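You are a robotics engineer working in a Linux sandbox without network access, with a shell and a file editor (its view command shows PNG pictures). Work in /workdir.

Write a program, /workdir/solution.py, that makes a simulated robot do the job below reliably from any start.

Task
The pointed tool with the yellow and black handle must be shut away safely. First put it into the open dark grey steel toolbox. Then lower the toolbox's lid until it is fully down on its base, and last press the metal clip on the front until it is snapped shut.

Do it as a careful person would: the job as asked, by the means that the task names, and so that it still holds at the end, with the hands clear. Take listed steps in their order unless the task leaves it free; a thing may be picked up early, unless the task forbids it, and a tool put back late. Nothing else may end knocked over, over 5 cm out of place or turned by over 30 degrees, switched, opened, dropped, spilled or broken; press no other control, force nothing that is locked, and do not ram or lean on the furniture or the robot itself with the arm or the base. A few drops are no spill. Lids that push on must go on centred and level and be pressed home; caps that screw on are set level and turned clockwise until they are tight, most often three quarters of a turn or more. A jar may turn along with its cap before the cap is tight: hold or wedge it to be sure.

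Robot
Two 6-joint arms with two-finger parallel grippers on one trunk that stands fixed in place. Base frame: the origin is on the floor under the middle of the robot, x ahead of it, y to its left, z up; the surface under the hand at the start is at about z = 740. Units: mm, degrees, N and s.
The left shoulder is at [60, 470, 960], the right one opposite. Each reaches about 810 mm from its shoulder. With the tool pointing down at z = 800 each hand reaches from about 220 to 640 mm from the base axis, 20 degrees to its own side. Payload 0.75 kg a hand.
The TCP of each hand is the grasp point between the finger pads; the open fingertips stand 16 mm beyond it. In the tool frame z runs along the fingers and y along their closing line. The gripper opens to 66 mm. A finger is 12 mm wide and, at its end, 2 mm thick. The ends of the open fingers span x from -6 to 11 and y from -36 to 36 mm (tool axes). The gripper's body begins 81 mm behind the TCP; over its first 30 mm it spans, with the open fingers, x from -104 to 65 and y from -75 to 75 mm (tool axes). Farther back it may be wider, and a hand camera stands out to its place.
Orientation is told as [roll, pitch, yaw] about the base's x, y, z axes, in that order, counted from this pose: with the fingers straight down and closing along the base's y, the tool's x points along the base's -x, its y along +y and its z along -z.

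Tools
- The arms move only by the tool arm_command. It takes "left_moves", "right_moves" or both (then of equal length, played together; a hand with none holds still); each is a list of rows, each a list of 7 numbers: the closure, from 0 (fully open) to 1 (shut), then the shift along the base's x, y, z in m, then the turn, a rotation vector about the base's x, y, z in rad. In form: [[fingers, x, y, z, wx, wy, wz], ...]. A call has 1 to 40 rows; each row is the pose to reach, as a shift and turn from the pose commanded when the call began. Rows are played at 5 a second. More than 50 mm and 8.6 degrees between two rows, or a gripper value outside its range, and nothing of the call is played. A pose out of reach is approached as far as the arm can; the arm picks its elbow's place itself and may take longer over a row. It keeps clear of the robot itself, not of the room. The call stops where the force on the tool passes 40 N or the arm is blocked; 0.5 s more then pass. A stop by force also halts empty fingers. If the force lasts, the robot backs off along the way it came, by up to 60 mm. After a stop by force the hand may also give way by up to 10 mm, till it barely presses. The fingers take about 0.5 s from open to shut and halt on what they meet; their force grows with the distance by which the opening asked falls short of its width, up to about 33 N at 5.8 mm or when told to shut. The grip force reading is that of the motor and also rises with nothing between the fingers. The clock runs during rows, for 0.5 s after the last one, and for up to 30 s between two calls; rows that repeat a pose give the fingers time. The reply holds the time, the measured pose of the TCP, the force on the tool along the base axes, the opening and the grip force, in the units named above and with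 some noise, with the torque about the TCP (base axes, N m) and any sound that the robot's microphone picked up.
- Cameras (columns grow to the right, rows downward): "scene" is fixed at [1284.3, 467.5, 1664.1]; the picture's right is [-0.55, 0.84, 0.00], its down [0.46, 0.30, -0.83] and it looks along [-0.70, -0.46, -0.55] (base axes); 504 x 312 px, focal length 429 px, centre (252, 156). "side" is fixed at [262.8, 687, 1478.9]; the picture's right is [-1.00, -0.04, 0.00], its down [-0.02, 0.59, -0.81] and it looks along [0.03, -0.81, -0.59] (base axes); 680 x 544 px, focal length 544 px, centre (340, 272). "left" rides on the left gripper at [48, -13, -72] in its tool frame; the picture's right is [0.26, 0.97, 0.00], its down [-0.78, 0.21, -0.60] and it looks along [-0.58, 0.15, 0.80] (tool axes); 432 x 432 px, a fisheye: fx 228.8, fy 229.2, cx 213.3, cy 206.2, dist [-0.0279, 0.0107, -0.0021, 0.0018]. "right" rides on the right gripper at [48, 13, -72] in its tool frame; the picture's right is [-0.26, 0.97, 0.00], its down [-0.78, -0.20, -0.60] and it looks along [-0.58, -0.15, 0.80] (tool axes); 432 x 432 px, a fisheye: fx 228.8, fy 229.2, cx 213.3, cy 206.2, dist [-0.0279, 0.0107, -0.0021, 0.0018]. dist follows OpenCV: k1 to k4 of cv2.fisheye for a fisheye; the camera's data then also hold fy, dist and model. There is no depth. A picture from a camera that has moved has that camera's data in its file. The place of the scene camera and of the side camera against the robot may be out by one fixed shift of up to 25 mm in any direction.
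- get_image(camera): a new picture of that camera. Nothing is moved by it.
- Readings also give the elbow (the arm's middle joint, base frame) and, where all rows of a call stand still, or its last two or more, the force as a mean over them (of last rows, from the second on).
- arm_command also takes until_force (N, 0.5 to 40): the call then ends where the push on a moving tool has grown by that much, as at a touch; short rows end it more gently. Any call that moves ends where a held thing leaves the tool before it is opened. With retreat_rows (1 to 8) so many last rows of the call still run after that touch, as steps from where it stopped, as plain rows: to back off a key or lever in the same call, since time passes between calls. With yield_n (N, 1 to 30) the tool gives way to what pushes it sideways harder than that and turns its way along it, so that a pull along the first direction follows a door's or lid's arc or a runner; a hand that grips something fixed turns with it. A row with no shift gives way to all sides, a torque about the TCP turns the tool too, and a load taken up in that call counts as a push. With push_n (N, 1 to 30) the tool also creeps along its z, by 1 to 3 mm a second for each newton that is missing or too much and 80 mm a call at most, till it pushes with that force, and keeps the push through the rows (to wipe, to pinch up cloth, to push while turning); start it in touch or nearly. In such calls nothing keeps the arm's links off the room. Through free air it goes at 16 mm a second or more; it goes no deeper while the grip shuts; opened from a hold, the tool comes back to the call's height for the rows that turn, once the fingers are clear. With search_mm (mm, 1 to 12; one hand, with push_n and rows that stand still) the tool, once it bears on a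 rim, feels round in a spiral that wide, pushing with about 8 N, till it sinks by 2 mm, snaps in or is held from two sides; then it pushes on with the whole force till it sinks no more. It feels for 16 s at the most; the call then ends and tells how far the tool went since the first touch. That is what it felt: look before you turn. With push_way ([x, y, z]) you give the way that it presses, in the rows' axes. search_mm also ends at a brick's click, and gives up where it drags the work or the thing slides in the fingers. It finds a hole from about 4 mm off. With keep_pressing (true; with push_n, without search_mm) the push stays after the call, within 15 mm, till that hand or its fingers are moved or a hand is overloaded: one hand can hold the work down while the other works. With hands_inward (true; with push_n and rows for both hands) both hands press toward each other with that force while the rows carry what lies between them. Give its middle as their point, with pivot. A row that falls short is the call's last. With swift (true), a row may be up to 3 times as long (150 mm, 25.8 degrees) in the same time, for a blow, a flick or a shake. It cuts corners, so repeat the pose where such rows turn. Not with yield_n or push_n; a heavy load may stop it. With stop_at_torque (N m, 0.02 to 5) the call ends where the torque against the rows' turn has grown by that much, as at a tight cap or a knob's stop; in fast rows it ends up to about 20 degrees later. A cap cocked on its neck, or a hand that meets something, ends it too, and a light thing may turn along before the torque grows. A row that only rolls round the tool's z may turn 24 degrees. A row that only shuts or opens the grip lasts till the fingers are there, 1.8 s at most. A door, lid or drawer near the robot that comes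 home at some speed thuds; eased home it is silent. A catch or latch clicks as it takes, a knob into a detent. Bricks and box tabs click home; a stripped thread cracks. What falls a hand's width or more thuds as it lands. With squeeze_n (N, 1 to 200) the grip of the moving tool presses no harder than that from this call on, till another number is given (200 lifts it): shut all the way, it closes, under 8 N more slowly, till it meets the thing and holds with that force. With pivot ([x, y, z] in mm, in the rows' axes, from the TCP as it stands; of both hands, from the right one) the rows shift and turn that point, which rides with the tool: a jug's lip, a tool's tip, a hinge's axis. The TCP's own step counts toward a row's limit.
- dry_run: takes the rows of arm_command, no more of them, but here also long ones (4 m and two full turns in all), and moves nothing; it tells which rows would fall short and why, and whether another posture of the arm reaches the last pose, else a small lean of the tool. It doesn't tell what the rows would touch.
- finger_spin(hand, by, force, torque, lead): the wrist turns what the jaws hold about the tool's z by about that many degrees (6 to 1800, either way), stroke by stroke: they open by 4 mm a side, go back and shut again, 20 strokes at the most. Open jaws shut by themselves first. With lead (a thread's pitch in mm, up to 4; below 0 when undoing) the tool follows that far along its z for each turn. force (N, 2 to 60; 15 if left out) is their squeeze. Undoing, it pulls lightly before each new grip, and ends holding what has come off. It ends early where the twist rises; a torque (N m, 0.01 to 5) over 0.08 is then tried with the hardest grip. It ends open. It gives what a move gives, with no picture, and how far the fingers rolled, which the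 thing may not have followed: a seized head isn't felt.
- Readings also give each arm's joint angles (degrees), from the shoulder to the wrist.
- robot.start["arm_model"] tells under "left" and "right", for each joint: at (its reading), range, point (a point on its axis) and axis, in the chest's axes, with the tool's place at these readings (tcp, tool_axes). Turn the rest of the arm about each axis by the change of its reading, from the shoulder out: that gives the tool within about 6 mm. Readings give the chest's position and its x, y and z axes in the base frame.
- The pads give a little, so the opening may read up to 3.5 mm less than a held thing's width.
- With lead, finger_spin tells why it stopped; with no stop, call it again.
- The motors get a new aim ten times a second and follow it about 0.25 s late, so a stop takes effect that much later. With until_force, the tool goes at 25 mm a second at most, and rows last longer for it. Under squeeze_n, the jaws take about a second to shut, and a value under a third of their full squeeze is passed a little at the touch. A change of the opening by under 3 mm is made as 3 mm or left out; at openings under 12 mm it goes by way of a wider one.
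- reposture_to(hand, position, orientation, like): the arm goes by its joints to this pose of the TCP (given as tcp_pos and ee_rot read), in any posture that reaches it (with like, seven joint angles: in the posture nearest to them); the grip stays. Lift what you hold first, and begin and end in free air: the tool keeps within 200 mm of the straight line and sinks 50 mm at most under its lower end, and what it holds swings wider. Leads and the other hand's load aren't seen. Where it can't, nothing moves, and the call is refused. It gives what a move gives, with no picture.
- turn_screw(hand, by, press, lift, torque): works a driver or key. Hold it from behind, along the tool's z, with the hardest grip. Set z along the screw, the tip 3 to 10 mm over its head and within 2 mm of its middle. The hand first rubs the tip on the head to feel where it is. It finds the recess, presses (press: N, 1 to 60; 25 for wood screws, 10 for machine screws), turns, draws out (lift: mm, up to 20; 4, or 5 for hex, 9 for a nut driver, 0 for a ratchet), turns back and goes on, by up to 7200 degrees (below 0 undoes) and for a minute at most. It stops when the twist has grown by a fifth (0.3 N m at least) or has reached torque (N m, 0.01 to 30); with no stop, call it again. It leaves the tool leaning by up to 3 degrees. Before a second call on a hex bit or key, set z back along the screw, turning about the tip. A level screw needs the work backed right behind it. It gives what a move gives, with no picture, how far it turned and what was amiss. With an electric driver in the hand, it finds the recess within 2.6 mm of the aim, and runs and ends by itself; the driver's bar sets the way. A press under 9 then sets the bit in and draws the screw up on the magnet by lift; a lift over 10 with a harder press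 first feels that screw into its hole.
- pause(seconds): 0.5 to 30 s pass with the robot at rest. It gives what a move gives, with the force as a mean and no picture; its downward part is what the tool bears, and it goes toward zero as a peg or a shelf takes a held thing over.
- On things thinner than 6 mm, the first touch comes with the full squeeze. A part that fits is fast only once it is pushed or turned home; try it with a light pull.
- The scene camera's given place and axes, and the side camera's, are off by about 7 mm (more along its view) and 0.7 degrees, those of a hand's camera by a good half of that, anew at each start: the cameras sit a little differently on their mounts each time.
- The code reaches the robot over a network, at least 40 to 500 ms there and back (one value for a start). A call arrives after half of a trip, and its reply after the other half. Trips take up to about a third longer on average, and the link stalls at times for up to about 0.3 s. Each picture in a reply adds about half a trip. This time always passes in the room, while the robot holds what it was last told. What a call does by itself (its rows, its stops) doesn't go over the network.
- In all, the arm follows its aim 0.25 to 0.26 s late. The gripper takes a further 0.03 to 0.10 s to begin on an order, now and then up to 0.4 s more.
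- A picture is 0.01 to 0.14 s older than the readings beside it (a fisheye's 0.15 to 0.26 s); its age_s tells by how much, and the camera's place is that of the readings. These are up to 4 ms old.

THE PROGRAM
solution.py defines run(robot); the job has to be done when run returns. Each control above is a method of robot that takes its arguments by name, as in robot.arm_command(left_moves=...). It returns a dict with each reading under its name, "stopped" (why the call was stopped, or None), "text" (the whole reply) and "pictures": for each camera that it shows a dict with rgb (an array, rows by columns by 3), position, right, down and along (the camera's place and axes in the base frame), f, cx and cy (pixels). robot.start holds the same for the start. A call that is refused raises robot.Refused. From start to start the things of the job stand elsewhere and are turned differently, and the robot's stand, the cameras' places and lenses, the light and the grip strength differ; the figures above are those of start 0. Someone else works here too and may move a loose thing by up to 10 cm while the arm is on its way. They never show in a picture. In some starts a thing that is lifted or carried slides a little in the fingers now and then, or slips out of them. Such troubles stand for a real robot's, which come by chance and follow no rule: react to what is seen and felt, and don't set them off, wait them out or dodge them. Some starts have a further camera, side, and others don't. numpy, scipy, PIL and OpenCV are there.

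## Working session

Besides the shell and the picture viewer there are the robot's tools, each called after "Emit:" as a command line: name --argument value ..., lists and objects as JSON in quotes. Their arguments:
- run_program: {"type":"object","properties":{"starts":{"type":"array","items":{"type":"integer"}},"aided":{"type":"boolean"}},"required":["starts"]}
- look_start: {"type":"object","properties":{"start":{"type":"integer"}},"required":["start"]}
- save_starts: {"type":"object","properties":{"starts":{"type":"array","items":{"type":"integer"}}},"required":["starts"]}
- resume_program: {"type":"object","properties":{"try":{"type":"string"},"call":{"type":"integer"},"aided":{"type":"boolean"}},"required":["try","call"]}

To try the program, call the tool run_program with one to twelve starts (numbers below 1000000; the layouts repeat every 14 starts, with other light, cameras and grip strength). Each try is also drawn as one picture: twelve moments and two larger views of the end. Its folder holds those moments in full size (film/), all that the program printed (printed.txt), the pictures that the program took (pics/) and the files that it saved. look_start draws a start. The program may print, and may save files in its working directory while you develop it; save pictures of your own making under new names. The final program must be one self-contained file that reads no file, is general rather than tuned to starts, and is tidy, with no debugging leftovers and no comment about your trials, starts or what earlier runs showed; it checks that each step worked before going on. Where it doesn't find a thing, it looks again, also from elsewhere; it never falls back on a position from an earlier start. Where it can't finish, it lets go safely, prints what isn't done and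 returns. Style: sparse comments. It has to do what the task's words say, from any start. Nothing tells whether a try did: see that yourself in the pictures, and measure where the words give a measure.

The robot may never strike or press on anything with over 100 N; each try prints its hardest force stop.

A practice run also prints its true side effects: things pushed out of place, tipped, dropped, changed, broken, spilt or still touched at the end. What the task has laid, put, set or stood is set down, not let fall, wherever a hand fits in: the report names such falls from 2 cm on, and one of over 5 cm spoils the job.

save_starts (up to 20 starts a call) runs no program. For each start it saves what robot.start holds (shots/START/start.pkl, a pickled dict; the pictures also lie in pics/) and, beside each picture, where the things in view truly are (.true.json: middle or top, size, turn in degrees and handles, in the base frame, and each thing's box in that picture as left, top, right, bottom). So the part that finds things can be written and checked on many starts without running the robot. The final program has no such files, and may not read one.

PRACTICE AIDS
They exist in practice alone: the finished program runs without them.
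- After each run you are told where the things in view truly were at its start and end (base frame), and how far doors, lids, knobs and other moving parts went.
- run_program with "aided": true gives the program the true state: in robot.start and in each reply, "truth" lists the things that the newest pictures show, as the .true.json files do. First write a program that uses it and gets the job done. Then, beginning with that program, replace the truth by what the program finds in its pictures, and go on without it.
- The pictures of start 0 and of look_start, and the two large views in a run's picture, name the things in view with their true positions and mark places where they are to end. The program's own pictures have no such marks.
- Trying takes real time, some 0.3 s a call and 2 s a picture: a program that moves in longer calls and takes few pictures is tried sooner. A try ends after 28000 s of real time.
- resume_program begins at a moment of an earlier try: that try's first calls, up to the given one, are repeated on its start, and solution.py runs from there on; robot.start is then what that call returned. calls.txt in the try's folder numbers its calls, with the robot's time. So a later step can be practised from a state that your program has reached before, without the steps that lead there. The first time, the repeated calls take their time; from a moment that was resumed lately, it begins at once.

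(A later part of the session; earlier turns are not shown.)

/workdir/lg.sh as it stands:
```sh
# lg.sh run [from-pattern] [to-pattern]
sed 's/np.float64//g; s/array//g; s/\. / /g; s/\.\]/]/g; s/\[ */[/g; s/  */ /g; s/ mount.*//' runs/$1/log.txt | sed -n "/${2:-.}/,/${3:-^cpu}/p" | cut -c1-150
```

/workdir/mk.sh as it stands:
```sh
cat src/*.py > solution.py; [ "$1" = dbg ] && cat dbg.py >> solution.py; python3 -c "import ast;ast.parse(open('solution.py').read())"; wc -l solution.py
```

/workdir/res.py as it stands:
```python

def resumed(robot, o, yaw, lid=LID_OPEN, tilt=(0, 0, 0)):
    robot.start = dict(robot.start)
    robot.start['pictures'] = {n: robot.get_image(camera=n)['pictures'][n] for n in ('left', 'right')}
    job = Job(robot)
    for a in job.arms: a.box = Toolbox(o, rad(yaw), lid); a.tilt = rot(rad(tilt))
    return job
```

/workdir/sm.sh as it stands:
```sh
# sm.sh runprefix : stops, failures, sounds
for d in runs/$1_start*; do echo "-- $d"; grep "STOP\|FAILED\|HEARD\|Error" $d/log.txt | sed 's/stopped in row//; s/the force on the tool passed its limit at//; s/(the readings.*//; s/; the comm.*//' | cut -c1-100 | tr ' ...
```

Emit:
run_program --starts '[50,51,52,53,54,55,56,57,58,59,60,61]'

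```text
start 50: the program ran to its end; ended at 281 s after 135 calls; force stops 0; side effects: none; picture: runs/026_start50/film.png
truly, at the start (base frame, mm): punch-down tool middle [412.0, 256.0, 752.0], turned 8.0 degrees; steel toolbox middle [483.0, -40.0, 807.0], turned -125.0 degrees; steel toolbox lid middle [613.0, -131.0, 970.0], turned to 105.0 degrees (shut 0.0, open 105.0); toolbox latch middle [319.0, -5.0, 809.0], turned to 70.0 degrees (shut 0.0, open 70.0); wire nut middle [354.0, -162.0, 755.0], turned -119.0 degrees; wire nut middle [373.0, -134.0, 755.0], turned -124.0 degrees; pull grip box middle [426.0, -92.0, 764.0], turned -127.0 degrees; screwdriver middle [390.0, -44.0, 756.0], turned -126.0 degrees; outlet box middle [542.0, 44.0, 778.0], turned -125.0 degrees
truly, at the end (base frame, mm): punch-down tool middle [453.0, -134.0, 756.0], turned 50.0 degrees; steel toolbox middle [471.0, -36.0, 807.0], turned -128.0 degrees; steel toolbox lid middle [471.0, -36.0, 904.0], turned to -0.0 degrees (shut 0.0, open 105.0); toolbox latch middle [340.0, -17.0, 846.0], turned to 0.0 degrees (shut 0.0, open 70.0); white test lead middle [551.0, 424.0, 743.0]; keystone jack middle [566.0, -370.0, 755.0], turned -98.0 degrees; keystone jack middle [567.0, -401.0, 755.0], turned -107.0 degrees; keystone jack middle [571.0, -437.0, 755.0], turned -114.0 degrees; white lead first plug middle [572.0, 548.0, 746.0], turned 0.0 degrees; keystone jack middle [616.0, -404.0, 755.0], turned -97.0 degrees; jacks bin middle [615.0, -410.0, 762.0], turned -90.0 degrees; keystone jack middle [618.0, -372.0, 755.0], turned -108.0 degrees; keystone jack middle [620.0, -441.0, 755.0], turned -65.0 degrees; pull grip box middle [412.0, -86.0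, 764.0], turned -130.0 degrees
truly, parts that move: steel toolbox lid turns from 0 (shut) to 105 (open) degrees: 105 at the start, -0 to 105 on the way, -0 at the end; toolbox latch turns from 0 (shut) to 70 (open) degrees: 70 at the start, -0 to 70 on the way, 0 at the end; insert press power switch turns from -24 (shut) to 24 (open) degrees: -24 at the start, -24 to -24 on the way, -24 at the end; insert press handle slides from 0 (shut) to 62 (open) mm: -0 at the start, -0 to -0 on the way, -0 at the end; cell tester test button slides from 0 (shut) to 3 (open) mm: -0 at the start, -0 to -0 on the way, -0 at the end

start 51: the program ran to its end; ended at 277 s after 121 calls; force stops 1, the hardest at 40 N; side effects: none; picture: runs/026_start51/film.png
truly, at the start (base frame, mm): punch-down tool middle [413.0, 198.0, 752.0], turned 121.0 degrees; steel toolbox middle [483.0, -140.0, 807.0], turned -125.0 degrees; steel toolbox lid middle [613.0, -231.0, 970.0], turned to 105.0 degrees (shut 0.0, open 105.0); toolbox latch middle [319.0, -105.0, 809.0], turned to 70.0 degrees (shut 0.0, open 70.0); wire nut middle [354.0, -262.0, 755.0], turned -119.0 degrees; wire nut middle [373.0, -234.0, 755.0], turned -124.0 degrees; pull grip box middle [426.0, -192.0, 764.0], turned -127.0 degrees; screwdriver middle [390.0, -144.0, 756.0], turned -126.0 degrees; wall plate middle [506.0, -132.0, 747.0], turned -123.0 degrees
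truly, at the end (base frame, mm): steel toolbox middle [478.0, -141.0, 807.0], turned -130.0 degrees; steel toolbox lid middle [478.0, -141.0, 904.0], turned to -0.0 degrees (shut 0.0, open 105.0); toolbox latch middle [348.0, -116.0, 846.0], turned to 0.0 degrees (shut 0.0, open 70.0); white lead second plug middle [532.0, 473.0, 746.0], turned 0.0 degrees; keystone jack middle [566.0, -470.0, 755.0], turned -98.0 degrees; white test lead middle [551.0, 324.0, 743.0]; keystone jack middle [567.0, -501.0, 755.0], turned -107.0 degrees; white lead first plug middle [572.0, 448.0, 746.0], turned 0.0 degrees; keystone jack middle [571.0, -537.0, 755.0], turned -114.0 degrees; green lead second plug middle [602.0, 473.0, 746.0], turned 0.0 degrees; keystone jack middle [618.0, -472.0, 755.0], turned -108.0 degrees
truly, parts that move: steel toolbox lid turns from 0 (shut) to 105 (open) degrees: 105 at the start, -0 to 105 on the way, -0 at the end; toolbox latch turns from 0 (shut) to 70 (open) degrees: 70 at the start, 0 to 70 on the way, 0 at the end; white lead first plug latch tab turns from 0 (shut) to 7 (open) degrees: -0 at the start, -0 to -0 on the way, -0 at the end; insert press handle slides from 0 (shut) to 62 (open) mm: -0 at the start, -0 to -0 on the way, -0 at the end; insert press power switch turns from -24 (shut) to 24 (open) degrees: -24 at the start, -24 to -24 on the way, -24 at the end; cell tester test button slides from 0 (shut) to 3 (open) mm: -0 at the start, -0 to -0 on the way, -0 at the end

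start 52: the program ran to its end; ended at 277 s after 129 calls; force stops 0; side effects: none; picture: runs/026_start52/film.png
truly, at the start (base frame, mm): punch-down tool middle [471.0, 273.0, 752.0], turned 159.0 degrees; steel toolbox middle [533.0, -40.0, 807.0], turned -125.0 degrees; steel toolbox lid middle [663.0, -131.0, 970.0], turned to 105.0 degrees (shut 0.0, open 105.0); toolbox latch middle [369.0, -5.0, 809.0], turned to 70.0 degrees (shut 0.0, open 70.0); wire nut middle [404.0, -162.0, 755.0], turned -119.0 degrees; screwdriver middle [440.0, -44.0, 756.0], turned -126.0 degrees; pull grip box middle [476.0, -92.0, 764.0], turned -127.0 degrees
truly, at the end (base frame, mm): steel toolbox middle [533.0, -40.0, 807.0], turned -125.0 degrees; steel toolbox lid middle [533.0, -40.0, 904.0], turned to -0.0 degrees (shut 0.0, open 105.0); toolbox latch middle [401.0, -27.0, 846.0], turned to 0.0 degrees (shut 0.0, open 70.0); white test lead middle [601.0, 424.0, 743.0]; keystone jack middle [616.0, -370.0, 755.0], turned -98.0 degrees; keystone jack middle [617.0, -401.0, 755.0], turned -107.0 degrees; keystone jack middle [621.0, -438.0, 755.0], turned -114.0 degrees
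truly, parts that move: steel toolbox lid turns from 0 (shut) to 105 (open) degrees: 105 at the start, -0 to 105 on the way, -0 at the end; toolbox latch turns from 0 (shut) to 70 (open) degrees: 70 at the start, -0 to 70 on the way, 0 at the end; insert press power switch turns from -24 (shut) to 24 (open) degrees: -24 at the start, -24 to -24 on the way, -24 at the end; white lead first plug latch tab turns from 0 (shut) to 7 (open) degrees: -0 at the start, -0 to -0 on the way, -0 at the end; white lead second plug latch tab turns from 0 (shut) to 7 (open) degrees: -0 at the start, -0 to -0 on the way, -0 at the end; cable tester power switch turns from -24 (shut) to 24 (open) degrees: -24 at the start, -24 to -24 on the way, -24 at the end; cable tester test button slides from 0 (shut) to 3 (open) mm: -0 at the start, -0 to -0 on the way, -0 at the end; insert press handle slides from 0 (shut) to 62 (open) mm: -0 at the start, -0 to -0 on the way, -0 at the end

start 53: the program ran to its end; ended at 322 s after 156 calls; force stops 2, the hardest at 40 N; side effects: none; picture: runs/026_start53/film.png
truly, at the start (base frame, mm): punch-down tool middle [469.0, 219.0, 752.0], turned 3.0 degrees; steel toolbox middle [533.0, -90.0, 807.0], turned -125.0 degrees; steel toolbox lid middle [663.0, -181.0, 970.0], turned to 105.0 degrees (shut 0.0, open 105.0); toolbox latch middle [369.0, -55.0, 809.0], turned to 70.0 degrees (shut 0.0, open 70.0); wire nut middle [404.0, -212.0, 755.0], turned -119.0 degrees; wire nut middle [423.0, -184.0, 755.0], turned -124.0 degrees; pull grip box middle [476.0, -142.0, 764.0], turned -127.0 degrees; screwdriver middle [440.0, -94.0, 756.0], turned -126.0 degrees
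truly, at the end (base frame, mm): steel toolbox middle [530.0, -90.0, 807.0], turned -128.0 degrees; steel toolbox lid middle [530.0, -90.0, 904.0], turned to -0.0 degrees (shut 0.0, open 105.0); toolbox latch middle [400.0, -69.0, 846.0], turned to 0.0 degrees (shut 0.0, open 70.0); white test lead middle [601.0, 374.0, 743.0]; keystone jack middle [616.0, -420.0, 755.0], turned -98.0 degrees; keystone jack middle [617.0, -451.0, 755.0], turned -107.0 degrees
truly, parts that move: steel toolbox lid turns from 0 (shut) to 105 (open) degrees: 105 at the start, -0 to 105 on the way, -0 at the end; toolbox latch turns from 0 (shut) to 70 (open) degrees: 70 at the start, 0 to 70 on the way, 0 at the end; insert press power switch turns from -24 (shut) to 24 (open) degrees: -24 at the start, -24 to -24 on the way, -24 at the end; insert press handle slides from 0 (shut) to 62 (open) mm: -0 at the start, -0 to -0 on the way, -0 at the end; cell tester test button slides from 0 (shut) to 3 (open) mm: -0 at the start, -0 to -0 on the way, -0 at the end

start 54: the program ran to its end; ended at 285 s after 123 calls; force stops 0; side effects: none; picture: runs/026_start54/film.png
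truly, at the start (base frame, mm): punch-down tool middle [447.0, 160.0, 752.0], turned -158.0 degrees; steel toolbox middle [533.0, -140.0, 807.0], turned -125.0 degrees; steel toolbox lid middle [663.0, -231.0, 970.0], turned to 105.0 degrees (shut 0.0, open 105.0); toolbox latch middle [369.0, -105.0, 809.0], turned to 70.0 degrees (shut 0.0, open 70.0); wire nut middle [404.0, -262.0, 755.0], turned -119.0 degrees; wire nut middle [423.0, -234.0, 755.0], turned -124.0 degrees; pull grip box middle [476.0, -192.0, 764.0], turned -127.0 degrees; screwdriver middle [440.0, -144.0, 756.0], turned -126.0 degrees; white lead second plug middle [582.0, 473.0, 746.0], turned 0.0 degrees; white lead first plug middle [622.0, 448.0, 746.0], turned 0.0 degrees
truly, at the end (base frame, mm): steel toolbox middle [531.0, -141.0, 807.0], turned -125.0 degrees; steel toolbox lid middle [531.0, -140.0, 904.0], turned to -0.0 degrees (shut 0.0, open 105.0); toolbox latch middle [399.0, -128.0, 846.0], turned to 0.0 degrees (shut 0.0, open 70.0); keystone jack middle [616.0, -470.0, 755.0], turned -98.0 degrees; keystone jack middle [617.0, -501.0, 755.0], turned -107.0 degrees; white test lead middle [601.0, 324.0, 743.0]
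truly, parts that move: steel toolbox lid turns from 0 (shut) to 105 (open) degrees: 105 at the start, -0 to 105 on the way, -0 at the end; toolbox latch turns from 0 (shut) to 70 (open) degrees: 70 at the start, -0 to 70 on the way, 0 at the end; insert press power switch turns from -24 (shut) to 24 (open) degrees: -24 at the start, -24 to -24 on the way, -24 at the end; insert press handle slides from 0 (shut) to 62 (open) mm: -0 at the start, -0 to -0 on the way, -0 at the end; cell tester test button slides from 0 (shut) to 3 (open) mm: -0 at the start, -0 to -0 on the way, -0 at the end

start 55: the program ran to its end; ended at 287 s after 127 calls; force stops 0; side effects: none; picture: runs/026_start55/film.png
truly, at the start (base frame, mm): punch-down tool middle [421.0, 246.0, 752.0], turned 106.0 degrees; steel toolbox middle [446.0, -102.0, 807.0], turned -108.0 degrees; steel toolbox lid middle [597.0, -152.0, 970.0], turned to 105.0 degrees (shut 0.0, open 105.0); toolbox latch middle [279.0, -116.0, 809.0], turned to 70.0 degrees (shut 0.0, open 70.0); outlet box middle [478.0, -5.0, 778.0], turned -108.0 degrees; screwdriver middle [358.0, -133.0, 756.0], turned -109.0 degrees; pull grip box middle [407.0, -169.0, 764.0], turned -110.0 degrees; wire nut middle [368.0, -224.0, 755.0], turned -107.0 degrees; wire nut middle [358.0, -256.0, 755.0], turned -102.0 degrees; cable tie roll middle [489.0, 67.0, 753.0], turned -109.0 degrees; wall plate middle [466.0, -87.0, 747.0], turned -106.0 degrees
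truly, at the end (base frame, mm): punch-down tool middle [437.0, -212.0, 756.0], turned 64.0 degrees; steel toolbox middle [426.0, -102.0, 807.0], turned -113.0 degrees; steel toolbox lid middle [426.0, -102.0, 904.0], turned to -0.0 degrees (shut 0.0, open 105.0); toolbox latch middle [294.0, -118.0, 846.0], turned to 0.0 degrees (shut 0.0, open 70.0); wire nut middle [326.0, -250.0, 755.0], turned -106.0 degrees; pull grip box middle [382.0, -166.0, 764.0], turned -115.0 degrees; keystone jack middle [566.0, -420.0, 755.0], turned -98.0 degrees; white test lead middle [551.0, 374.0, 743.0]; keystone jack middle [567.0, -451.0, 755.0], turned -107.0 degrees; white lead second plug middle [532.0, 523.0, 746.0], turned 0.0 degrees; keystone jack middle [571.0, -487.0, 755.0], turned -114.0 degrees; white lead first plug middle [572.0, 498.0, 746.0], turned 0.0 degrees; screwdriver middle [336.0, -126.0, 756.0], turned -114.0 degrees; keystone jack middle [618.0, -422.0, 755.0], turned -108.0 degrees; keystone jack middle [616.0, -455.0, 755.0], turned -97.0 degrees; jacks bin middle [615.0, -460.0, 762.0], turned -90.0 degrees
truly, parts that move: steel toolbox lid turns from 0 (shut) to 105 (open) degrees: 105 at the start, -0 to 105 on the way, -0 at the end; toolbox latch turns from 0 (shut) to 70 (open) degrees: 70 at the start, -0 to 70 on the way, 0 at the end; insert press power switch turns from -24 (shut) to 24 (open) degrees: -24 at the start, -24 to -24 on the way, -24 at the end; insert press handle slides from 0 (shut) to 62 (open) mm: -0 at the start, -0 to -0 on the way, -0 at the end; cell tester test button slides from 0 (shut) to 3 (open) mm: -0 at the start, -0 to -0 on the way, -0 at the end

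start 56: the program ran to its end; ended at 270 s after 121 calls; force stops 1, the hardest at 40 N; side effects: none; picture: runs/026_start56/film.png
truly, at the start (base frame, mm): punch-down tool middle [398.0, 190.0, 752.0], turned 131.0 degrees; steel toolbox middle [483.0, -140.0, 807.0], turned -125.0 degrees; steel toolbox lid middle [613.0, -231.0, 970.0], turned to 105.0 degrees (shut 0.0, open 105.0); toolbox latch middle [319.0, -105.0, 809.0], turned to 70.0 degrees (shut 0.0, open 70.0); wire nut middle [354.0, -262.0, 755.0], turned -119.0 degrees; wire nut middle [373.0, -234.0, 755.0], turned -124.0 degrees; pull grip box middle [426.0, -192.0, 764.0], turned -127.0 degrees; white lead second plug middle [532.0, 473.0, 746.0], turned 0.0 degrees; screwdriver middle [390.0, -144.0, 756.0], turned -126.0 degrees; white lead first plug middle [572.0, 448.0, 746.0], turned 0.0 degrees; green lead second plug middle [602.0, 473.0, 746.0], turned 0.0 degrees; white test lead middle [551.0, 324.0, 743.0]; wall plate middle [506.0, -132.0, 747.0], turned -123.0 degrees; cable stub middle [590.0, 582.0, 746.0], turned -85.0 degrees
truly, at the end (base frame, mm): steel toolbox middle [482.0, -142.0, 807.0], turned -125.0 degrees; steel toolbox lid middle [482.0, -142.0, 904.0], turned to -0.0 degrees (shut 0.0, open 105.0); toolbox latch middle [350.0, -130.0, 846.0], turned to 0.0 degrees (shut 0.0, open 70.0); white lead second plug middle [532.0, 473.0, 746.0], turned 0.0 degrees; keystone jack middle [566.0, -470.0, 755.0], turned -98.0 degrees; white test lead middle [551.0, 324.0, 743.0]; keystone jack middle [567.0, -501.0, 755.0], turned -107.0 degrees; white lead first plug middle [572.0, 448.0, 746.0], turned 0.0 degrees; keystone jack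 middle [571.0, -537.0, 755.0], turned -114.0 degrees; green lead second plug middle [602.0, 473.0, 746.0], turned 0.0 degrees; keystone jack middle [618.0, -472.0, 755.0], turned -108.0 degrees
truly, parts that move: steel toolbox lid turns from 0 (shut) to 105 (open) degrees: 105 at the start, -0 to 105 on the way, -0 at the end; toolbox latch turns from 0 (shut) to 70 (open) degrees: 70 at the start, -0 to 70 on the way, 0 at the end; white lead second plug latch tab turns from 0 (shut) to 7 (open) degrees: -0 at the start, -0 to -0 on the way, -0 at the end; insert press power switch turns from -24 (shut) to 24 (open) degrees: -24 at the start, -24 to -24 on the way, -24 at the end; insert press handle slides from 0 (shut) to 62 (open) mm: -0 at the start, -0 to -0 on the way, -0 at the end; cell tester test button slides from 0 (shut) to 3 (open) mm: -0 at the start, -0 to -0 on the way, -0 at the end

start 57: the program ran to its end; ended at 274 s after 115 calls; force stops 0; side effects: none; picture: runs/026_start57/film.png
truly, at the start (base frame, mm): punch-down tool middle [409.0, 193.0, 752.0], turned 50.0 degrees; steel toolbox middle [483.0, -140.0, 807.0], turned -125.0 degrees; steel toolbox lid middle [613.0, -231.0, 970.0], turned to 105.0 degrees (shut 0.0, open 105.0); toolbox latch middle [319.0, -105.0, 809.0], turned to 70.0 degrees (shut 0.0, open 70.0); wire nut middle [373.0, -234.0, 755.0], turned -124.0 degrees; wire nut middle [354.0, -262.0, 755.0], turned -119.0 degrees; pull grip box middle [426.0, -192.0, 764.0], turned -127.0 degrees; screwdriver middle [390.0, -144.0, 756.0], turned -126.0 degrees
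truly, at the end (base frame, mm): punch-down tool middle [469.0, -230.0, 756.0], turned 54.0 degrees; steel toolbox middle [475.0, -138.0, 807.0], turned -127.0 degrees; steel toolbox lid middle [475.0, -138.0, 904.0], turned to -0.0 degrees (shut 0.0, open 105.0); toolbox latch middle [343.0, -121.0, 846.0], turned to 0.0 degrees (shut 0.0, open 70.0); pull grip box middle [413.0, -185.0, 764.0], turned -135.0 degrees; keystone jack middle [566.0, -470.0, 755.0], turned -98.0 degrees; keystone jack middle [567.0, -501.0, 755.0], turned -107.0 degrees; white test lead middle [551.0, 324.0, 743.0]; keystone jack middle [571.0, -537.0, 755.0], turned -114.0 degrees; keystone jack middle [618.0, -472.0, 755.0], turned -108.0 degrees; keystone jack middle [616.0, -505.0, 755.0], turned -97.0 degrees
truly, parts that move: steel toolbox lid turns from 0 (shut) to 105 (open) degrees: 105 at the start, -0 to 105 on the way, -0 at the end; toolbox latch turns from 0 (shut) to 70 (open) degrees: 70 at the start, -0 to 70 on the way, 0 at the end; insert press power switch turns from -24 (shut) to 24 (open) degrees: -24 at the start, -24 to -24 on the way, -24 at the end; insert press handle slides from 0 (shut) to 62 (open) mm: -0 at the start, -0 to -0 on the way, -0 at the end; cell tester test button slides from 0 (shut) to 3 (open) mm: -0 at the start, -0 to -0 on the way, -0 at the end

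start 58: the program ran to its end; ended at 299 s after 122 calls; force stops 0; side effects: none; picture: runs/026_start58/film.png
truly, at the start (base frame, mm): punch-down tool middle [405.0, 162.0, 752.0], turned 178.0 degrees; steel toolbox middle [451.0, -114.0, 807.0], turned -130.0 degrees; steel toolbox lid middle [573.0, -215.0, 970.0], turned to 105.0 degrees (shut 0.0, open 105.0); toolbox latch middle [291.0, -66.0, 809.0], turned to 70.0 degrees (shut 0.0, open 70.0); wire nut middle [313.0, -225.0, 755.0], turned -123.0 degrees; wire nut middle [334.0, -199.0, 755.0], turned -128.0 degrees; pull grip box middle [390.0, -162.0, 764.0], turned -132.0 degrees; screwdriver middle [358.0, -111.0, 756.0], turned -131.0 degrees; outlet box middle [517.0, -35.0, 778.0], turned -130.0 degrees; wall plate middle [475.0, -108.0, 747.0], turned -127.0 degrees
truly, at the end (base frame, mm): punch-down tool middle [409.0, -207.0, 756.0], turned 42.0 degrees; steel toolbox middle [437.0, -109.0, 807.0], turned -133.0 degrees; steel toolbox lid middle [437.0, -109.0, 904.0], turned to -0.0 degrees (shut 0.0, open 105.0); toolbox latch middle [308.0, -78.0, 846.0], turned to 0.0 degrees (shut 0.0, open 70.0); wire nut middle [293.0, -213.0, 755.0], turned -127.0 degrees; wire nut middle [315.0, -187.0, 755.0], turned -132.0 degrees; pull grip box middle [374.0, -154.0, 764.0], turned -135.0 degrees; keystone jack middle [566.0, -470.0, 755.0], turned -98.0 degrees; white test lead middle [551.0, 324.0, 743.0]; keystone jack middle [567.0, -501.0, 755.0], turned -107.0 degrees; white lead first plug middle [572.0, 448.0, 746.0], turned 0.0 degrees; keystone jack middle [571.0, -537.0, 755.0], turned -114.0 degrees; keystone jack middle [618.0, -472.0, 755.0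], turned -108.0 degrees; green lead second plug middle [602.0, 473.0, 746.0], turned 0.0 degrees
truly, parts that move: steel toolbox lid turns from 0 (shut) to 105 (open) degrees: 105 at the start, -0 to 105 on the way, -0 at the end; toolbox latch turns from 0 (shut) to 70 (open) degrees: 70 at the start, -0 to 70 on the way, 0 at the end; insert press handle slides from 0 (shut) to 62 (open) mm: -0 at the start, -0 to -0 on the way, -0 at the end

start 59: the program ran to its end; ended at 259 s after 119 calls; force stops 1, the hardest at 40 N; side effects: punch-down tool was let fall 3 cm into its place; picture: runs/026_start59/film.png
truly, at the start (base frame, mm): punch-down tool middle [467.0, 195.0, 752.0], turned 4.0 degrees; steel toolbox middle [461.0, -104.0, 807.0], turned -127.0 degrees; steel toolbox lid middle [588.0, -200.0, 970.0], turned to 105.0 degrees (shut 0.0, open 105.0); toolbox latch middle [299.0, -63.0, 809.0], turned to 70.0 degrees (shut 0.0, open 70.0); wire nut middle [328.0, -221.0, 755.0], turned -121.0 degrees; wire nut middle [348.0, -193.0, 755.0], turned -126.0 degrees; pull grip box middle [402.0, -154.0, 764.0], turned -129.0 degrees; screwdriver middle [368.0, -105.0, 756.0], turned -128.0 degrees; outlet box middle [523.0, -23.0, 778.0], turned -127.0 degrees; wall plate middle [485.0, -97.0, 747.0], turned -125.0 degrees
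truly, at the end (base frame, mm): punch-down tool middle [471.0, -217.0, 756.0], turned 34.0 degrees; steel toolbox middle [469.0, -108.0, 807.0], turned -129.0 degrees; steel toolbox lid middle [469.0, -108.0, 904.0], turned to -0.0 degrees (shut 0.0, open 105.0); toolbox latch middle [338.0, -85.0, 846.0], turned to 0.0 degrees (shut 0.0, open 70.0); pull grip box middle [408.0, -156.0, 764.0], turned -131.0 degrees; keystone jack middle [566.0, -420.0, 755.0], turned -98.0 degrees; white test lead middle [551.0, 374.0, 743.0]; keystone jack middle [567.0, -451.0, 755.0], turned -107.0 degrees; white lead second plug middle [532.0, 523.0, 746.0], turned 0.0 degrees; keystone jack middle [571.0, -487.0, 755.0], turned -114.0 degrees; white lead first plug middle [572.0, 498.0, 746.0], turned 0.0 degrees; keystone jack middle [618.0, -422.0, 755.0], turned -108.0 degrees; keystone jack middle [616.0, -454.0, 755.0], turned -97.0 degrees; jacks bin middle [615.0, -460.0, 762.0], turned -90.0 degrees
truly, parts that move: steel toolbox lid turns from 0 (shut) to 105 (open) degrees: 105 at the start, -0 to 105 on the way, -0 at the end; toolbox latch turns from 0 (shut) to 70 (open) degrees: 70 at the start, 0 to 70 on the way, 0 at the end; insert press power switch turns from -24 (shut) to 24 (open) degrees: -24 at the start, -24 to -24 on the way, -24 at the end; insert press handle slides from 0 (shut) to 62 (open) mm: -0 at the start, -0 to -0 on the way, -0 at the end

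start 60: the program ran to its end; ended at 271 s after 132 calls; force stops 0; side effects: none; picture: runs/026_start60/film.png
truly, at the start (base frame, mm): punch-down tool middle [408.0, 221.0, 752.0], turned 153.0 degrees; steel toolbox middle [457.0, -105.0, 807.0], turned -97.0 degrees; steel toolbox lid middle [615.0, -124.0, 970.0], turned to 105.0 degrees (shut 0.0, open 105.0); toolbox latch middle [296.0, -152.0, 809.0], turned to 70.0 degrees (shut 0.0, open 70.0); screwdriver middle [377.0, -153.0, 756.0], turned -98.0 degrees; pull grip box middle [432.0, -178.0, 764.0], turned -99.0 degrees; wire nut middle [405.0, -240.0, 755.0], turned -96.0 degrees; wire nut middle [402.0, -274.0, 755.0], turned -90.0 degrees; white lead second plug middle [532.0, 523.0, 746.0], turned 0.0 degrees; white lead first plug middle [572.0, 498.0, 746.0], turned 0.0 degrees; white test lead middle [551.0, 374.0, 743.0]; wall plate middle [474.0, -87.0, 747.0], turned -94.0 degrees; green lead second plug middle [602.0, 523.0, 746.0], turned 0.0 degrees; outlet box middle [469.0, -3.0, 778.0], turned -97.0 degrees
truly, at the end (base frame, mm): punch-down tool middle [504.0, -203.0, 756.0], turned 66.0 degrees; steel toolbox middle [457.0, -105.0, 807.0], turned -97.0 degrees; steel toolbox lid middle [457.0, -105.0, 904.0], turned to -0.0 degrees (shut 0.0, open 105.0); toolbox latch middle [335.0, -156.0, 846.0], turned to 0.0 degrees (shut 0.0, open 70.0); pull grip box middle [424.0, -175.0, 764.0], turned -105.0 degrees; keystone jack middle [566.0, -420.0, 755.0], turned -98.0 degrees; keystone jack middle [567.0, -451.0, 755.0], turned -107.0 degrees; white test lead middle [551.0, 374.0, 743.0]; white lead second plug middle [532.0, 523.0, 746.0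], turned 0.0 degrees; keystone jack middle [571.0, -487.0, 755.0], turned -114.0 degrees; screwdriver middle [377.0, -153.0, 756.0], turned -98.0 degrees; white lead first plug middle [572.0, 498.0, 746.0], turned 0.0 degrees; keystone jack middle [618.0, -422.0, 755.0], turned -108.0 degrees; keystone jack middle [616.0, -454.0, 755.0], turned -97.0 degrees; jacks bin middle [615.0, -460.0, 762.0], turned -90.0 degrees
truly, parts that move: steel toolbox lid turns from 0 (shut) to 105 (open) degrees: 105 at the start, -0 to 105 on the way, -0 at the end; toolbox latch turns from 0 (shut) to 70 (open) degrees: 70 at the start, -0 to 70 on the way, 0 at the end; white lead second plug latch tab turns from 0 (shut) to 7 (open) degrees: -0 at the start, -0 to -0 on the way, -0 at the end; white lead first plug latch tab turns from 0 (shut) to 7 (open) degrees: -0 at the start, -0 to -0 on the way, -0 at the end; insert press power switch turns from -24 (shut) to 24 (open) degrees: -24 at the start, -24 to -24 on the way, -24 at the end; insert press handle slides from 0 (shut) to 62 (open) mm: -0 at the start, -0 to -0 on the way, -0 at the end

start 61: the program ran to its end; ended at 354 s after 144 calls; force stops 1, the hardest at 40 N; side effects: none; picture: runs/026_start61/film.png
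truly, at the start (base frame, mm): punch-down tool middle [460.0, 194.0, 752.0], turned -7.0 degrees; steel toolbox middle [483.0, -90.0, 807.0], turned -125.0 degrees; steel toolbox lid middle [613.0, -181.0, 970.0], turned to 105.0 degrees (shut 0.0, open 105.0); toolbox latch middle [319.0, -55.0, 809.0], turned to 70.0 degrees (shut 0.0, open 70.0); wire nut middle [373.0, -184.0, 755.0], turned -124.0 degrees; wire nut middle [354.0, -212.0, 755.0], turned -119.0 degrees; pull grip box middle [426.0, -142.0, 764.0], turned -127.0 degrees; screwdriver middle [390.0, -94.0, 756.0], turned -126.0 degrees
truly, at the end (base frame, mm): punch-down tool middle [455.0, -173.0, 756.0], turned 52.0 degrees; steel toolbox middle [476.0, -90.0, 807.0], turned -128.0 degrees; steel toolbox lid middle [476.0, -90.0, 904.0], turned to -0.0 degrees (shut 0.0, open 105.0); toolbox latch middle [345.0, -70.0, 846.0], turned to 0.0 degrees (shut 0.0, open 70.0); keystone jack middle [566.0, -420.0, 755.0], turned -98.0 degrees; white test lead middle [551.0, 374.0, 743.0]; keystone jack middle [567.0, -451.0, 755.0], turned -107.0 degrees; white lead second plug middle [532.0, 523.0, 746.0], turned 0.0 degrees; keystone jack middle [571.0, -487.0, 755.0], turned -114.0 degrees; pull grip box middle [417.0, -140.0, 764.0], turned -130.0 degrees; white lead first plug middle [572.0, 498.0, 746.0], turned 0.0 degrees; keystone jack middle [618.0, -422.0, 755.0], turned -108.0 degrees; keystone jack middle [616.0, -455.0, 755.0], turned -97.0 degrees; jacks bin middle [615.0, -460.0, 762.0], turned -90.0 degrees
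truly, parts that move: steel toolbox lid turns from 0 (shut) to 105 (open) degrees: 105 at the start, -0 to 105 on the way, -0 at the end; toolbox latch turns from 0 (shut) to 70 (open) degrees: 70 at the start, 0 to 70 on the way, 0 at the end; insert press handle slides from 0 (shut) to 62 (open) mm: -0 at the start, -0 to -0 on the way, -0 at the end; cell tester test button slides from 0 (shut) to 3 (open) mm: -0 at the start, -0 to -0 on the way, -0 at the end
```

```bash
cd /workdir; sh sm.sh 026
```

```text
-- runs/026_start50
 HEARD 78 heard: thud; HEARD 125 heard: click;
-- runs/026_start51
 HEARD 70 heard: thud; STOP 84 22 (left hand): the held thing left the tool; STOP 113 3 (left hand): 40 N ; HEARD 113 heard: click;
-- runs/026_start52
!!!! FAILED ('the tool has gone from under the hand',); STOP 89 21 (left hand): the held thing left the tool; HEARD 119 heard: click;
-- runs/026_start53
 STOP 81 22 (right hand): the held thing left the tool; STOP 114 3 (left hand): 40 N ;!!!! FAILED ('the clip has not snapped shut',); STOP 148 3 (left hand): 40 N ; HEARD 148 heard: click;
-- runs/026_start54
 STOP 81 21 (right hand): the held thing left the tool; HEARD 113 heard: click;
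-- runs/026_start55
 HEARD 75 heard: thud; STOP 88 21 (right hand): the held thing left the tool; HEARD 117 heard: click;
-- runs/026_start56
 STOP 113 2 (left hand): 40 N ; HEARD 113 heard: click;
-- runs/026_start57
 HEARD 69 heard: thud; STOP 78 22 (right hand): the held thing left the tool; HEARD 105 heard: click;
-- runs/026_start58
 HEARD 71 heard: thud; STOP 83 22 (left hand): the held thing left the tool; HEARD 112 heard: click;
-- runs/026_start59
 HEARD 70 heard: thud; STOP 82 22 (left hand): the held thing left the tool; STOP 111 3 (left hand): 40 N ; HEARD 111 heard: click;
-- runs/026_start60
!!!! FAILED ('the tool has moved under the hand',); HEARD 122 heard: click;
-- runs/026_start61
 STOP 18 5 (left hand): the held thing left the tool;!!!! FAILED ('the tool slipped out of the fingers',); HEARD 96 heard: thud; STOP 136 3 (left hand): 40 N ; HEARD 136 heard: click;
```

```bash
cd /workdir && sh lg.sh 026_start59 "== hand_over" "== stow_tool" | sed 's/ oF[^ ]* [^ ]* [^ ]*//; s/ q\[.*//'; echo; sh lg.sh 026_start55 "== swing_clip" "^cpu" | sed 's/ q\[.*//'
```

```text
== hand_over None
 PLACE [50 -140 28.1] z [40.7 3.2 -91.3] x [1.3 -99.9 -2.9]
 38 r t88 p[396 -225 923] err[3 -2 2] gap22 F[2 18 -2] st433
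 SEARCH 0.48 [458.9 -99 743.4] -36.9
 BOX 40 right [478 -108 747] yaw -36.9 tilt [3 0.5 -5.1] [(105, 0.48)]
 TOOL [411 -208 918] [57 81 -15] 0.7 [-22.4 -0.9 4.7]
 HELD right [-22.4 -0 4.7] [-100 0 6]
 PLACE [35 -140 26.5] z [28.1 -1.5 -96 ] x [-24.3 -96.8 -5.6]
 42 r t94 p[398 -224 930] err[-2 -3 -4] gap22 F[-0 3 -7] st441
 43 r t95 p[402 -223 933] err[0 0 -1] gap22 F[-1 5 -7] st443
 44 r t97 p[424 -236 863] err[-1 5 20] gap22 F[0 3 6] st421
 45 r t99 p[421 -242 841] err[1 -2 -2] gap22 F[-1 -4 3] st419
 46 r t100 p[423 -241 801] err[1 0 2] gap22 F[0 3 5] st416
 47 r t103 p[427 -238 787] err[3 5 13] gap22 F[-5 -13 23] st415
 48 r t105 p[427 -238 787] err[0 0 0] gap37 F[-6 -15 22] st415
 49 r t106 p[416 -246 789] err[-5 -13 -33] gap37 F[-0 -2 -9] st415
 50 r t109 p[407 -220 935] err[3 5 1] gap37 F[1 -1 -9] st448
== put_down None
 51 r t113 p[375 -235 1034] err[-1 5 2] gap66 F[-1 2 -9] st450
 SEARCH 0.51 [458.9 -99 743.7] -37.0
 BOX 53 right [470 -106 739] yaw -36.9 tilt [6 0.9 -1.4] [(105, 0.52)]
 TOOL [453 -230 752] [81 59 0] 0.7 [16.9 -69.6 285.4]
== tool_is_in True
== stow_tool None

== swing_clip None
 94 r t229 p[410 -213 1052] err[-2 2 16] gap66 F[-2 -1 4] oF[1 1 -0] st525
 95 r t230 p[413 -216 1031] err[2 0 -5] gap66 F[4 6 6] oF[1 0 0] st514
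 SEARCH 0.42 [426.9 -105.6 736 ] -22.5
 BOX 97 right [422 -100 742] yaw -22.6 tilt [3.7 3.6 -6.4] [(0, 0.43)]
 98 r t234 p[394 -217 951] err[-1 -1 -10] gap0 F[9 16 1] oF[1 0 0] st465
 99 r t236 p[395 -216 958] err[-0 -1 -3] gap0 F[4 7 -5] oF[1 1 1] st465
 100 r t237 p[396 -216 955] err[0 0 6] gap0 F[7 12 2] oF[0 -0 1] st462
 101 r t239 p[396 -215 952] err[0 1 3] gap0 F[6 8 3] oF[1 -1 2] st460
 102 r t240 p[396 -215 951] err[-0 -0 5] gap0 F[6 10 10] oF[1 -1 1] st458
 103 r t242 p[396 -215 951] err[-0 -0 6] gap0 F[5 7 16] oF[0 1 1] st455
 104 r t244 p[396 -216 951] err[-0 -0 6] gap0 F[2 0 22] oF[-1 -1 1] st453
 105 r t245 p[396 -216 951] err[0 0 3] gap0 F[1 0 26] oF[-1 -1 1] st453
 106 r t246 p[394 -212 952] err[18 -7 0] gap0 F[13 -1 25] oF[-0 1 0] st451
 107 r t248 p[394 -212 952] err[-0 0 2] gap0 F[13 -2 26] oF[0 0 1] st451
== hold_lid None
 108 l t252 p[211 -70 910] err[-3 5 -5] gap66 F[-7 16 1] oF[11 -3 26] st469
 SEARCH 0.4 [426.6 -105.5 735.4] -22.4
 BOX 110 left [415 -101 738] yaw -22.6 tilt [2 0.8 -1.4] [(0, 0.55)]
 LATCH 16.0
 111 l t256 p[226 -94 887] err[-1 -2 -0] gap10 F[-7 13 3] oF[12 -4 24] st482
 112 l t258 p[254 -103 888] err[1 -0 0] gap10 F[-12 15 2] oF[11 -5 24] st495
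 113 l t260 p[261 -103 888] err[0 -2 1] gap10 F[-3 5 4] oF[11 -5 24] st494
 114 l t261 p[266 -103 886] err[-1 2 -2] gap10 F[-10 15 3] oF[10 -5 24] st496
 115 l t262 p[268 -105 885] err[-3 -2 -1] gap10 F[-16 19 4] oF[11 -6 22] st499
 116 l t264 p[268 -106 885] err[-2 -1 -1] gap11 F[-20 21 4] oF[10 -6 22] st500
 HEARD 117 heard: click
 117 l t265 p[272 -107 885] err[-10 -10 -0] gap11 F[-23 11 6] oF[10 -5 21] st500
 118 l t266 p[272 -107 885] err[11 9 2] gap10 F[-14 16 5] oF[9 -6 22] st500
 119 l t268 p[234 -72 925] err[8 2 -15] gap10 F[10 -17 -5] oF[9 -7 22] st470
 120 l t270 p[205 -75 921] err[0 0 10] gap10 F[6 -8 -0] oF[9 -6 23] st465
 121 l t272 p[205 -75 920] err[0 0 0] gap66 F[5 -10 1] oF[9 -6 22] st465
 BOX 122 left [413 -101 738] yaw -22.6 tilt [2 0.8 -1.1] [(0, 0.56)]
 LATCH 2.0
== snap_clip None
 123 l t275 p[158 -41 970] err[1 -3 -4] gap66 F[7 -17 -2] oF[9 -7 22] st446
 124 r t277 p[393 -210 952] err[-12 5 -1] gap0 F[-7 -16 16] oF[7 -16 -2] st451
 125 r t278 p[386 -211 999] err[-3 1 -32] gap0 F[1 1 -7] oF[6 -13 -4] st480
 126 l t283 p[309 399 1072] err[-0 -1 12] gap66 F[-3 -2 -9] oF[1 3 -6] st406
 127 r t287 p[313 -396 1072] err[1 4 12] gap66 F[10 10 4] oF[-0 -1 -5] st406
cpu 43.110475042
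```

```bash
cd /workdir && ls runs/026_start59/film runs/026_start59/pics | tr '\n' ' '; cat > x.py <<'E'
def _run(robot):
    for n in ('scene','side','left','right'):
        try:
            p=robot.get_image(camera=n)['pictures'][n]
            cv2.imwrite(f'now_{n}.png',np.asarray(p['rgb'])[:,:,::-1])
        except Exception as e: print(n,e)
E
sh mk.sh dbg; cat res.py x.py >> solution.py; sh lg.sh 026_start55 "== stow_tool" "== swing_clip" | sed 's/ oF[^ ]* [^ ]* [^ ]*//'
```

```text
runs/026_start59/film: 00_0s.png 01_16s.png 02_32s.png 03_57s.png 04_85s.png 05_99s.png 06_120s.png 07_141s.png 08_175s.png 09_200s.png 10_225s.png 11_259s.png  runs/026_start59/pics: 000_left.json 000_left.png 000_right.json 000_right.png 000_scene.json 000_scene.png 000_side.json 000_side.png 001_scene.json 001_scene.png 002_side.json 002_side.png 003_left.json 003_left.png 005_right.json 005_right.png 008_scene.json 008_scene.png 009_right.json 009_right.png 010_scene.json 010_scene.png 013_left.json 013_left.png 015_left.json 015_left.png 017_left.json 017_left.png 020_left.json 020_left.png 024_left.json 024_left.png 028_left.json 028_left.png 032_right.json 032_right.png 034_right.json 034_right.png 037_right.json 037_right.png 040_right.json 040_right.png 045_right.json 045_right.png 049_scene.json 049_scene.png 050_right.json 050_right.png 051_right.json 051_right.png 066_scene.json 066_scene.png 067_right.json 067_right.png 071_scene.json 071_scene.png 072_right.json 072_right.png 074_right.json 074_right.png 092_right.json 092_right.png 095_scene.json 095_scene.png 096_left.json 096_left.png 109_scene.json 109_scene.png 110_left.json 110_left.png 112_scene.json 112_scene.png 113_right.json 113_right.png 123_scene.json 123_scene.png 124_left.json 124_left.png 139_left.json 139_left.png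 1442 solution.py
== stow_tool None
 58 l t133 p[312 400 1062] err[1 1 2] gap66 F[13 2 7] st401 q[15 -18 108 1 91 14]
 59 r t137 p[473 -406 1112] err[-4 -4 9] gap66 F[-14 -1 -4] st455 q[-18 10 94 71 94 -93]
 60 r t139 p[479 -403 1104] err[1 0 1] gap66 F[-14 -1 -2] st457 q[-17 11 93 70 93 -95]
 SEARCH 0.42 [456.2 -106.7 742.1] -17.9
 BOX 62 right [438 -98 731] yaw -17.8 tilt [3.3 3.2 -3.8] [(105, 0.47)]
 63 r t143 p[534 -399 1074] err[0 -0 -2] gap66 F[-13 -1 -0] st483 q[-15 21 85 72 88 -97]
 BOX 64 right [437 -100 727] yaw -17.8 tilt [1.4 3.8 0.4] [(105, 0.36)]
 65 r t145 p[534 -400 1056] err[6 2 -14] gap66 F[19 0 -2] st463 q[-15 21 91 76 85 -101]
 66 r t146 p[529 -400 1071] err[0 0 1] gap66 F[18 -1 -1] st461 q[-16 18 92 76 84 -101]
 67 r t149 p[541 -341 1059] err[-5 -3 16] gap66 F[-2 -2 4] st455 q[-7 19 94 79 76 -103]
 68 r t150 p[545 -339 1040] err[-2 -0 -2] gap66 F[-14 -4 0] st455 q[-7 21 94 80 76 -103]
 69 r t154 p[468 -310 1055] err[7 4 -2] gap66 F[14 7 5] st401 q[8 -5 108 42 49 -92]
 70 r t157 p[382 -287 1038] err[-4 -0 1] gap66 F[4 5 1] st337 q[46 -17 124 -44 48 -8]
 71 r t160 p[325 -270 986] err[1 -1 3] gap66 F[2 3 3] st285 q[72 -1 135 -76 75 42]
 72 r t163 p[301 -249 950] err[1 -5 -2] gap66 F[4 -11 1] st291 q[79 16 134 -80 89 59]
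 73 r t170 p[300 -246 925] err[0 0 0] gap65 F[-2 -10 10] st293 q[80 22 134 -80 89 64]
 74 r t175 p[263 -241 919] err[11 4 2] gap62 F[15 4 13] st293 q[86 16 134 -69 84 59]
 HEARD 75 heard: thud
 75 r t177 p[232 -233 961] err[-10 -2 -18] gap66 F[2 2 -9] st306 q[91 8 131 -63 89 49]
 76 r t181 p[375 -268 1145] err[2 5 -3] gap66 F[10 13 10] st515 q[32 -1 75 0 98 -38]
 BOX 77 right [430 -109 740] yaw -17.8 tilt [1.1 -1.2 -1.4] [(0, 0.44), (65, 0.31), (85, 0.3), (105, 0.3)]
 LID 0 [0.51, 0.43, 0.38, 0.3, 0.27, 0.27, 0.23, 0.22, 0.22, 0.23, 0.51]
== lower_lid None
 78 r t189 p[219 -114 899] err[-1 -5 13] gap66 F[0 2 6] st418 q[74 14 104 -16 65 97]
 79 r t190 p[220 -109 886] err[-2 1 -0] gap66 F[-1 2 6] st414 q[73 16 105 -16 61 97]
 SEARCH 0.45 [427 -105.7 736.6] -22.6
 81 r t196 p[193 -94 885] err[0 -2 -1] gap66 F[0 1 6] st425 q[77 17 102 -14 64 104]
 BOX 82 right [429 -96 742] yaw -22.6 tilt [2.9 3.6 -6.2] [(0, 0.53)]
 LATCH 70.0
 83 r t199 p[223 -86 849] err[-1 -4 -4] gap66 F[1 -13 3] st430 q[76 24 101 -21 60 103]
 84 r t200 p[226 -81 853] err[-0 2 -1] gap66 F[1 -13 0] st434 q[75 24 100 -21 60 103]
 85 r t202 p[237 -84 824] err[-0 3 4] gap66 F[-2 2 6] st427 q[74 27 102 -23 55 103]
 86 r t204 p[236 -88 820] err[0 -1 -0] gap66 F[-1 0 5] st424 q[74 27 102 -23 54 104]
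 87 r t208 p[236 -89 818] err[0 0 0] gap32 F[1 -10 5] st425 q[74 27 102 -23 55 104]
 STOP 88 stopped in row 21 (right hand): the held thing left the tool; the commanded pose is now the measured one
 88 r t213 p[274 -101 864] err[-9 1 -10] gap27 F[-0 -3 -2] st423 q[77 26 103 -44 64 116]
 89 r t215 p[274 -101 864] err[0 0 0] gap66 F[0 -1 -1] st423 q[77 26 103 -44 64 116]
 90 r t217 p[234 -90 907] err[3 -2 -12] gap66 F[1 1 -9] st440 q[82 22 98 -40 74 113]
 91 r t222 p[239 -88 930] err[-2 4 2] gap66 F[-4 17 -2] st443 q[82 20 97 -41 76 114]
 SEARCH 0.44 [427.3 -105.5 736.9] -22.7
 BOX 93 right [438 -99 744] yaw -22.6 tilt [4.2 1.1 -5.8] [(0, 0.52)]
 LATCH 16.0
== swing_clip None
```

Emit:
resume_program --try "026_start59" --call 47

```text
start 59: the program ran to its end; ended at 103 s after 4 calls; force stops 0; side effects: tool is still touched; toolbox is still touched; picture: runs/027_start59/film.png
truly, at the start (base frame, mm): punch-down tool middle [467.0, 195.0, 752.0], turned 4.0 degrees; steel toolbox middle [461.0, -104.0, 807.0], turned -127.0 degrees; steel toolbox lid middle [588.0, -200.0, 970.0], turned to 105.0 degrees (shut 0.0, open 105.0); toolbox latch middle [299.0, -63.0, 809.0], turned to 70.0 degrees (shut 0.0, open 70.0); wire nut middle [328.0, -221.0, 755.0], turned -121.0 degrees; wire nut middle [348.0, -193.0, 755.0], turned -126.0 degrees; pull grip box middle [402.0, -154.0, 764.0], turned -129.0 degrees; screwdriver middle [368.0, -105.0, 756.0], turned -128.0 degrees; outlet box middle [523.0, -23.0, 778.0], turned -127.0 degrees; wall plate middle [485.0, -97.0, 747.0], turned -125.0 degrees
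truly, at the end (base frame, mm): punch-down tool middle [465.0, -211.0, 784.0], turned 37.0 degrees; steel toolbox middle [461.0, -104.0, 807.0], turned -127.0 degrees; steel toolbox lid middle [588.0, -200.0, 970.0], turned to 105.0 degrees (shut 0.0, open 105.0); toolbox latch middle [299.0, -63.0, 809.0], turned to 70.0 degrees (shut 0.0, open 70.0); pull grip box middle [402.0, -154.0, 764.0], turned -129.0 degrees; wire nut middle [348.0, -193.0, 755.0], turned -126.0 degrees; wire nut middle [328.0, -221.0, 755.0], turned -121.0 degrees; wall plate middle [485.0, -97.0, 747.0], turned -125.0 degrees; screwdriver middle [368.0, -105.0, 756.0], turned -128.0 degrees; keystone jack middle [566.0, -420.0, 755.0], turned -98.0 degrees; outlet box middle [523.0, -23.0, 778.0], turned -127.0 degrees; keystone jack middle [567.0, -451.0, 755.0], turned -107.0 degrees; keystone jack middle [618.0, -422.0, 755.0], turned -108.0 degrees; keystone jack middle [571.0, -487.0, 755.0], turned -114.0 degrees; keystone jack middle [616.0, -454.0, 755.0], turned -97.0 degrees; jacks bin middle [615.0, -460.0, 762.0], turned -90.0 degrees
truly, parts that move: steel toolbox lid turns from 0 (shut) to 105 (open) degrees: 105 at the start, 105 to 105 on the way, 105 at the end; toolbox latch turns from 0 (shut) to 70 (open) degrees: 70 at the start, 70 to 70 on the way, 70 at the end; insert press power switch turns from -24 (shut) to 24 (open) degrees: -24 at the start, -24 to -24 on the way, -24 at the end; insert press handle slides from 0 (shut) to 62 (open) mm: -0 at the start, -0 to -0 on the way, -0 at the end
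```

```bash
cd /workdir && cat > now.py <<'E'
import cv2,numpy as np,glob,sys
ims=[cv2.imread(f) for f in sorted(glob.glob(f'runs/{sys.argv[1]}/now_*.png')) if any(k in f for k in sys.argv[2:])]
ims=[(255*(cv2.resize(i,(int(i.shape[1]*640/i.shape[0]),640),interpolation=cv2.INTER_CUBIC)/255.)**.7).astype(np.uint8) for i in ims]
cv2.imwrite('v/a.png',np.hstack(ims))
E
python3 now.py 027_start59 right scene; ls runs/027_start59
```

```text
calls.txt
film
film.png
log.txt
now_left.png
now_right.png
now_scene.png
now_side.png
pics
printed.txt
rec.pkl
solution.py
```

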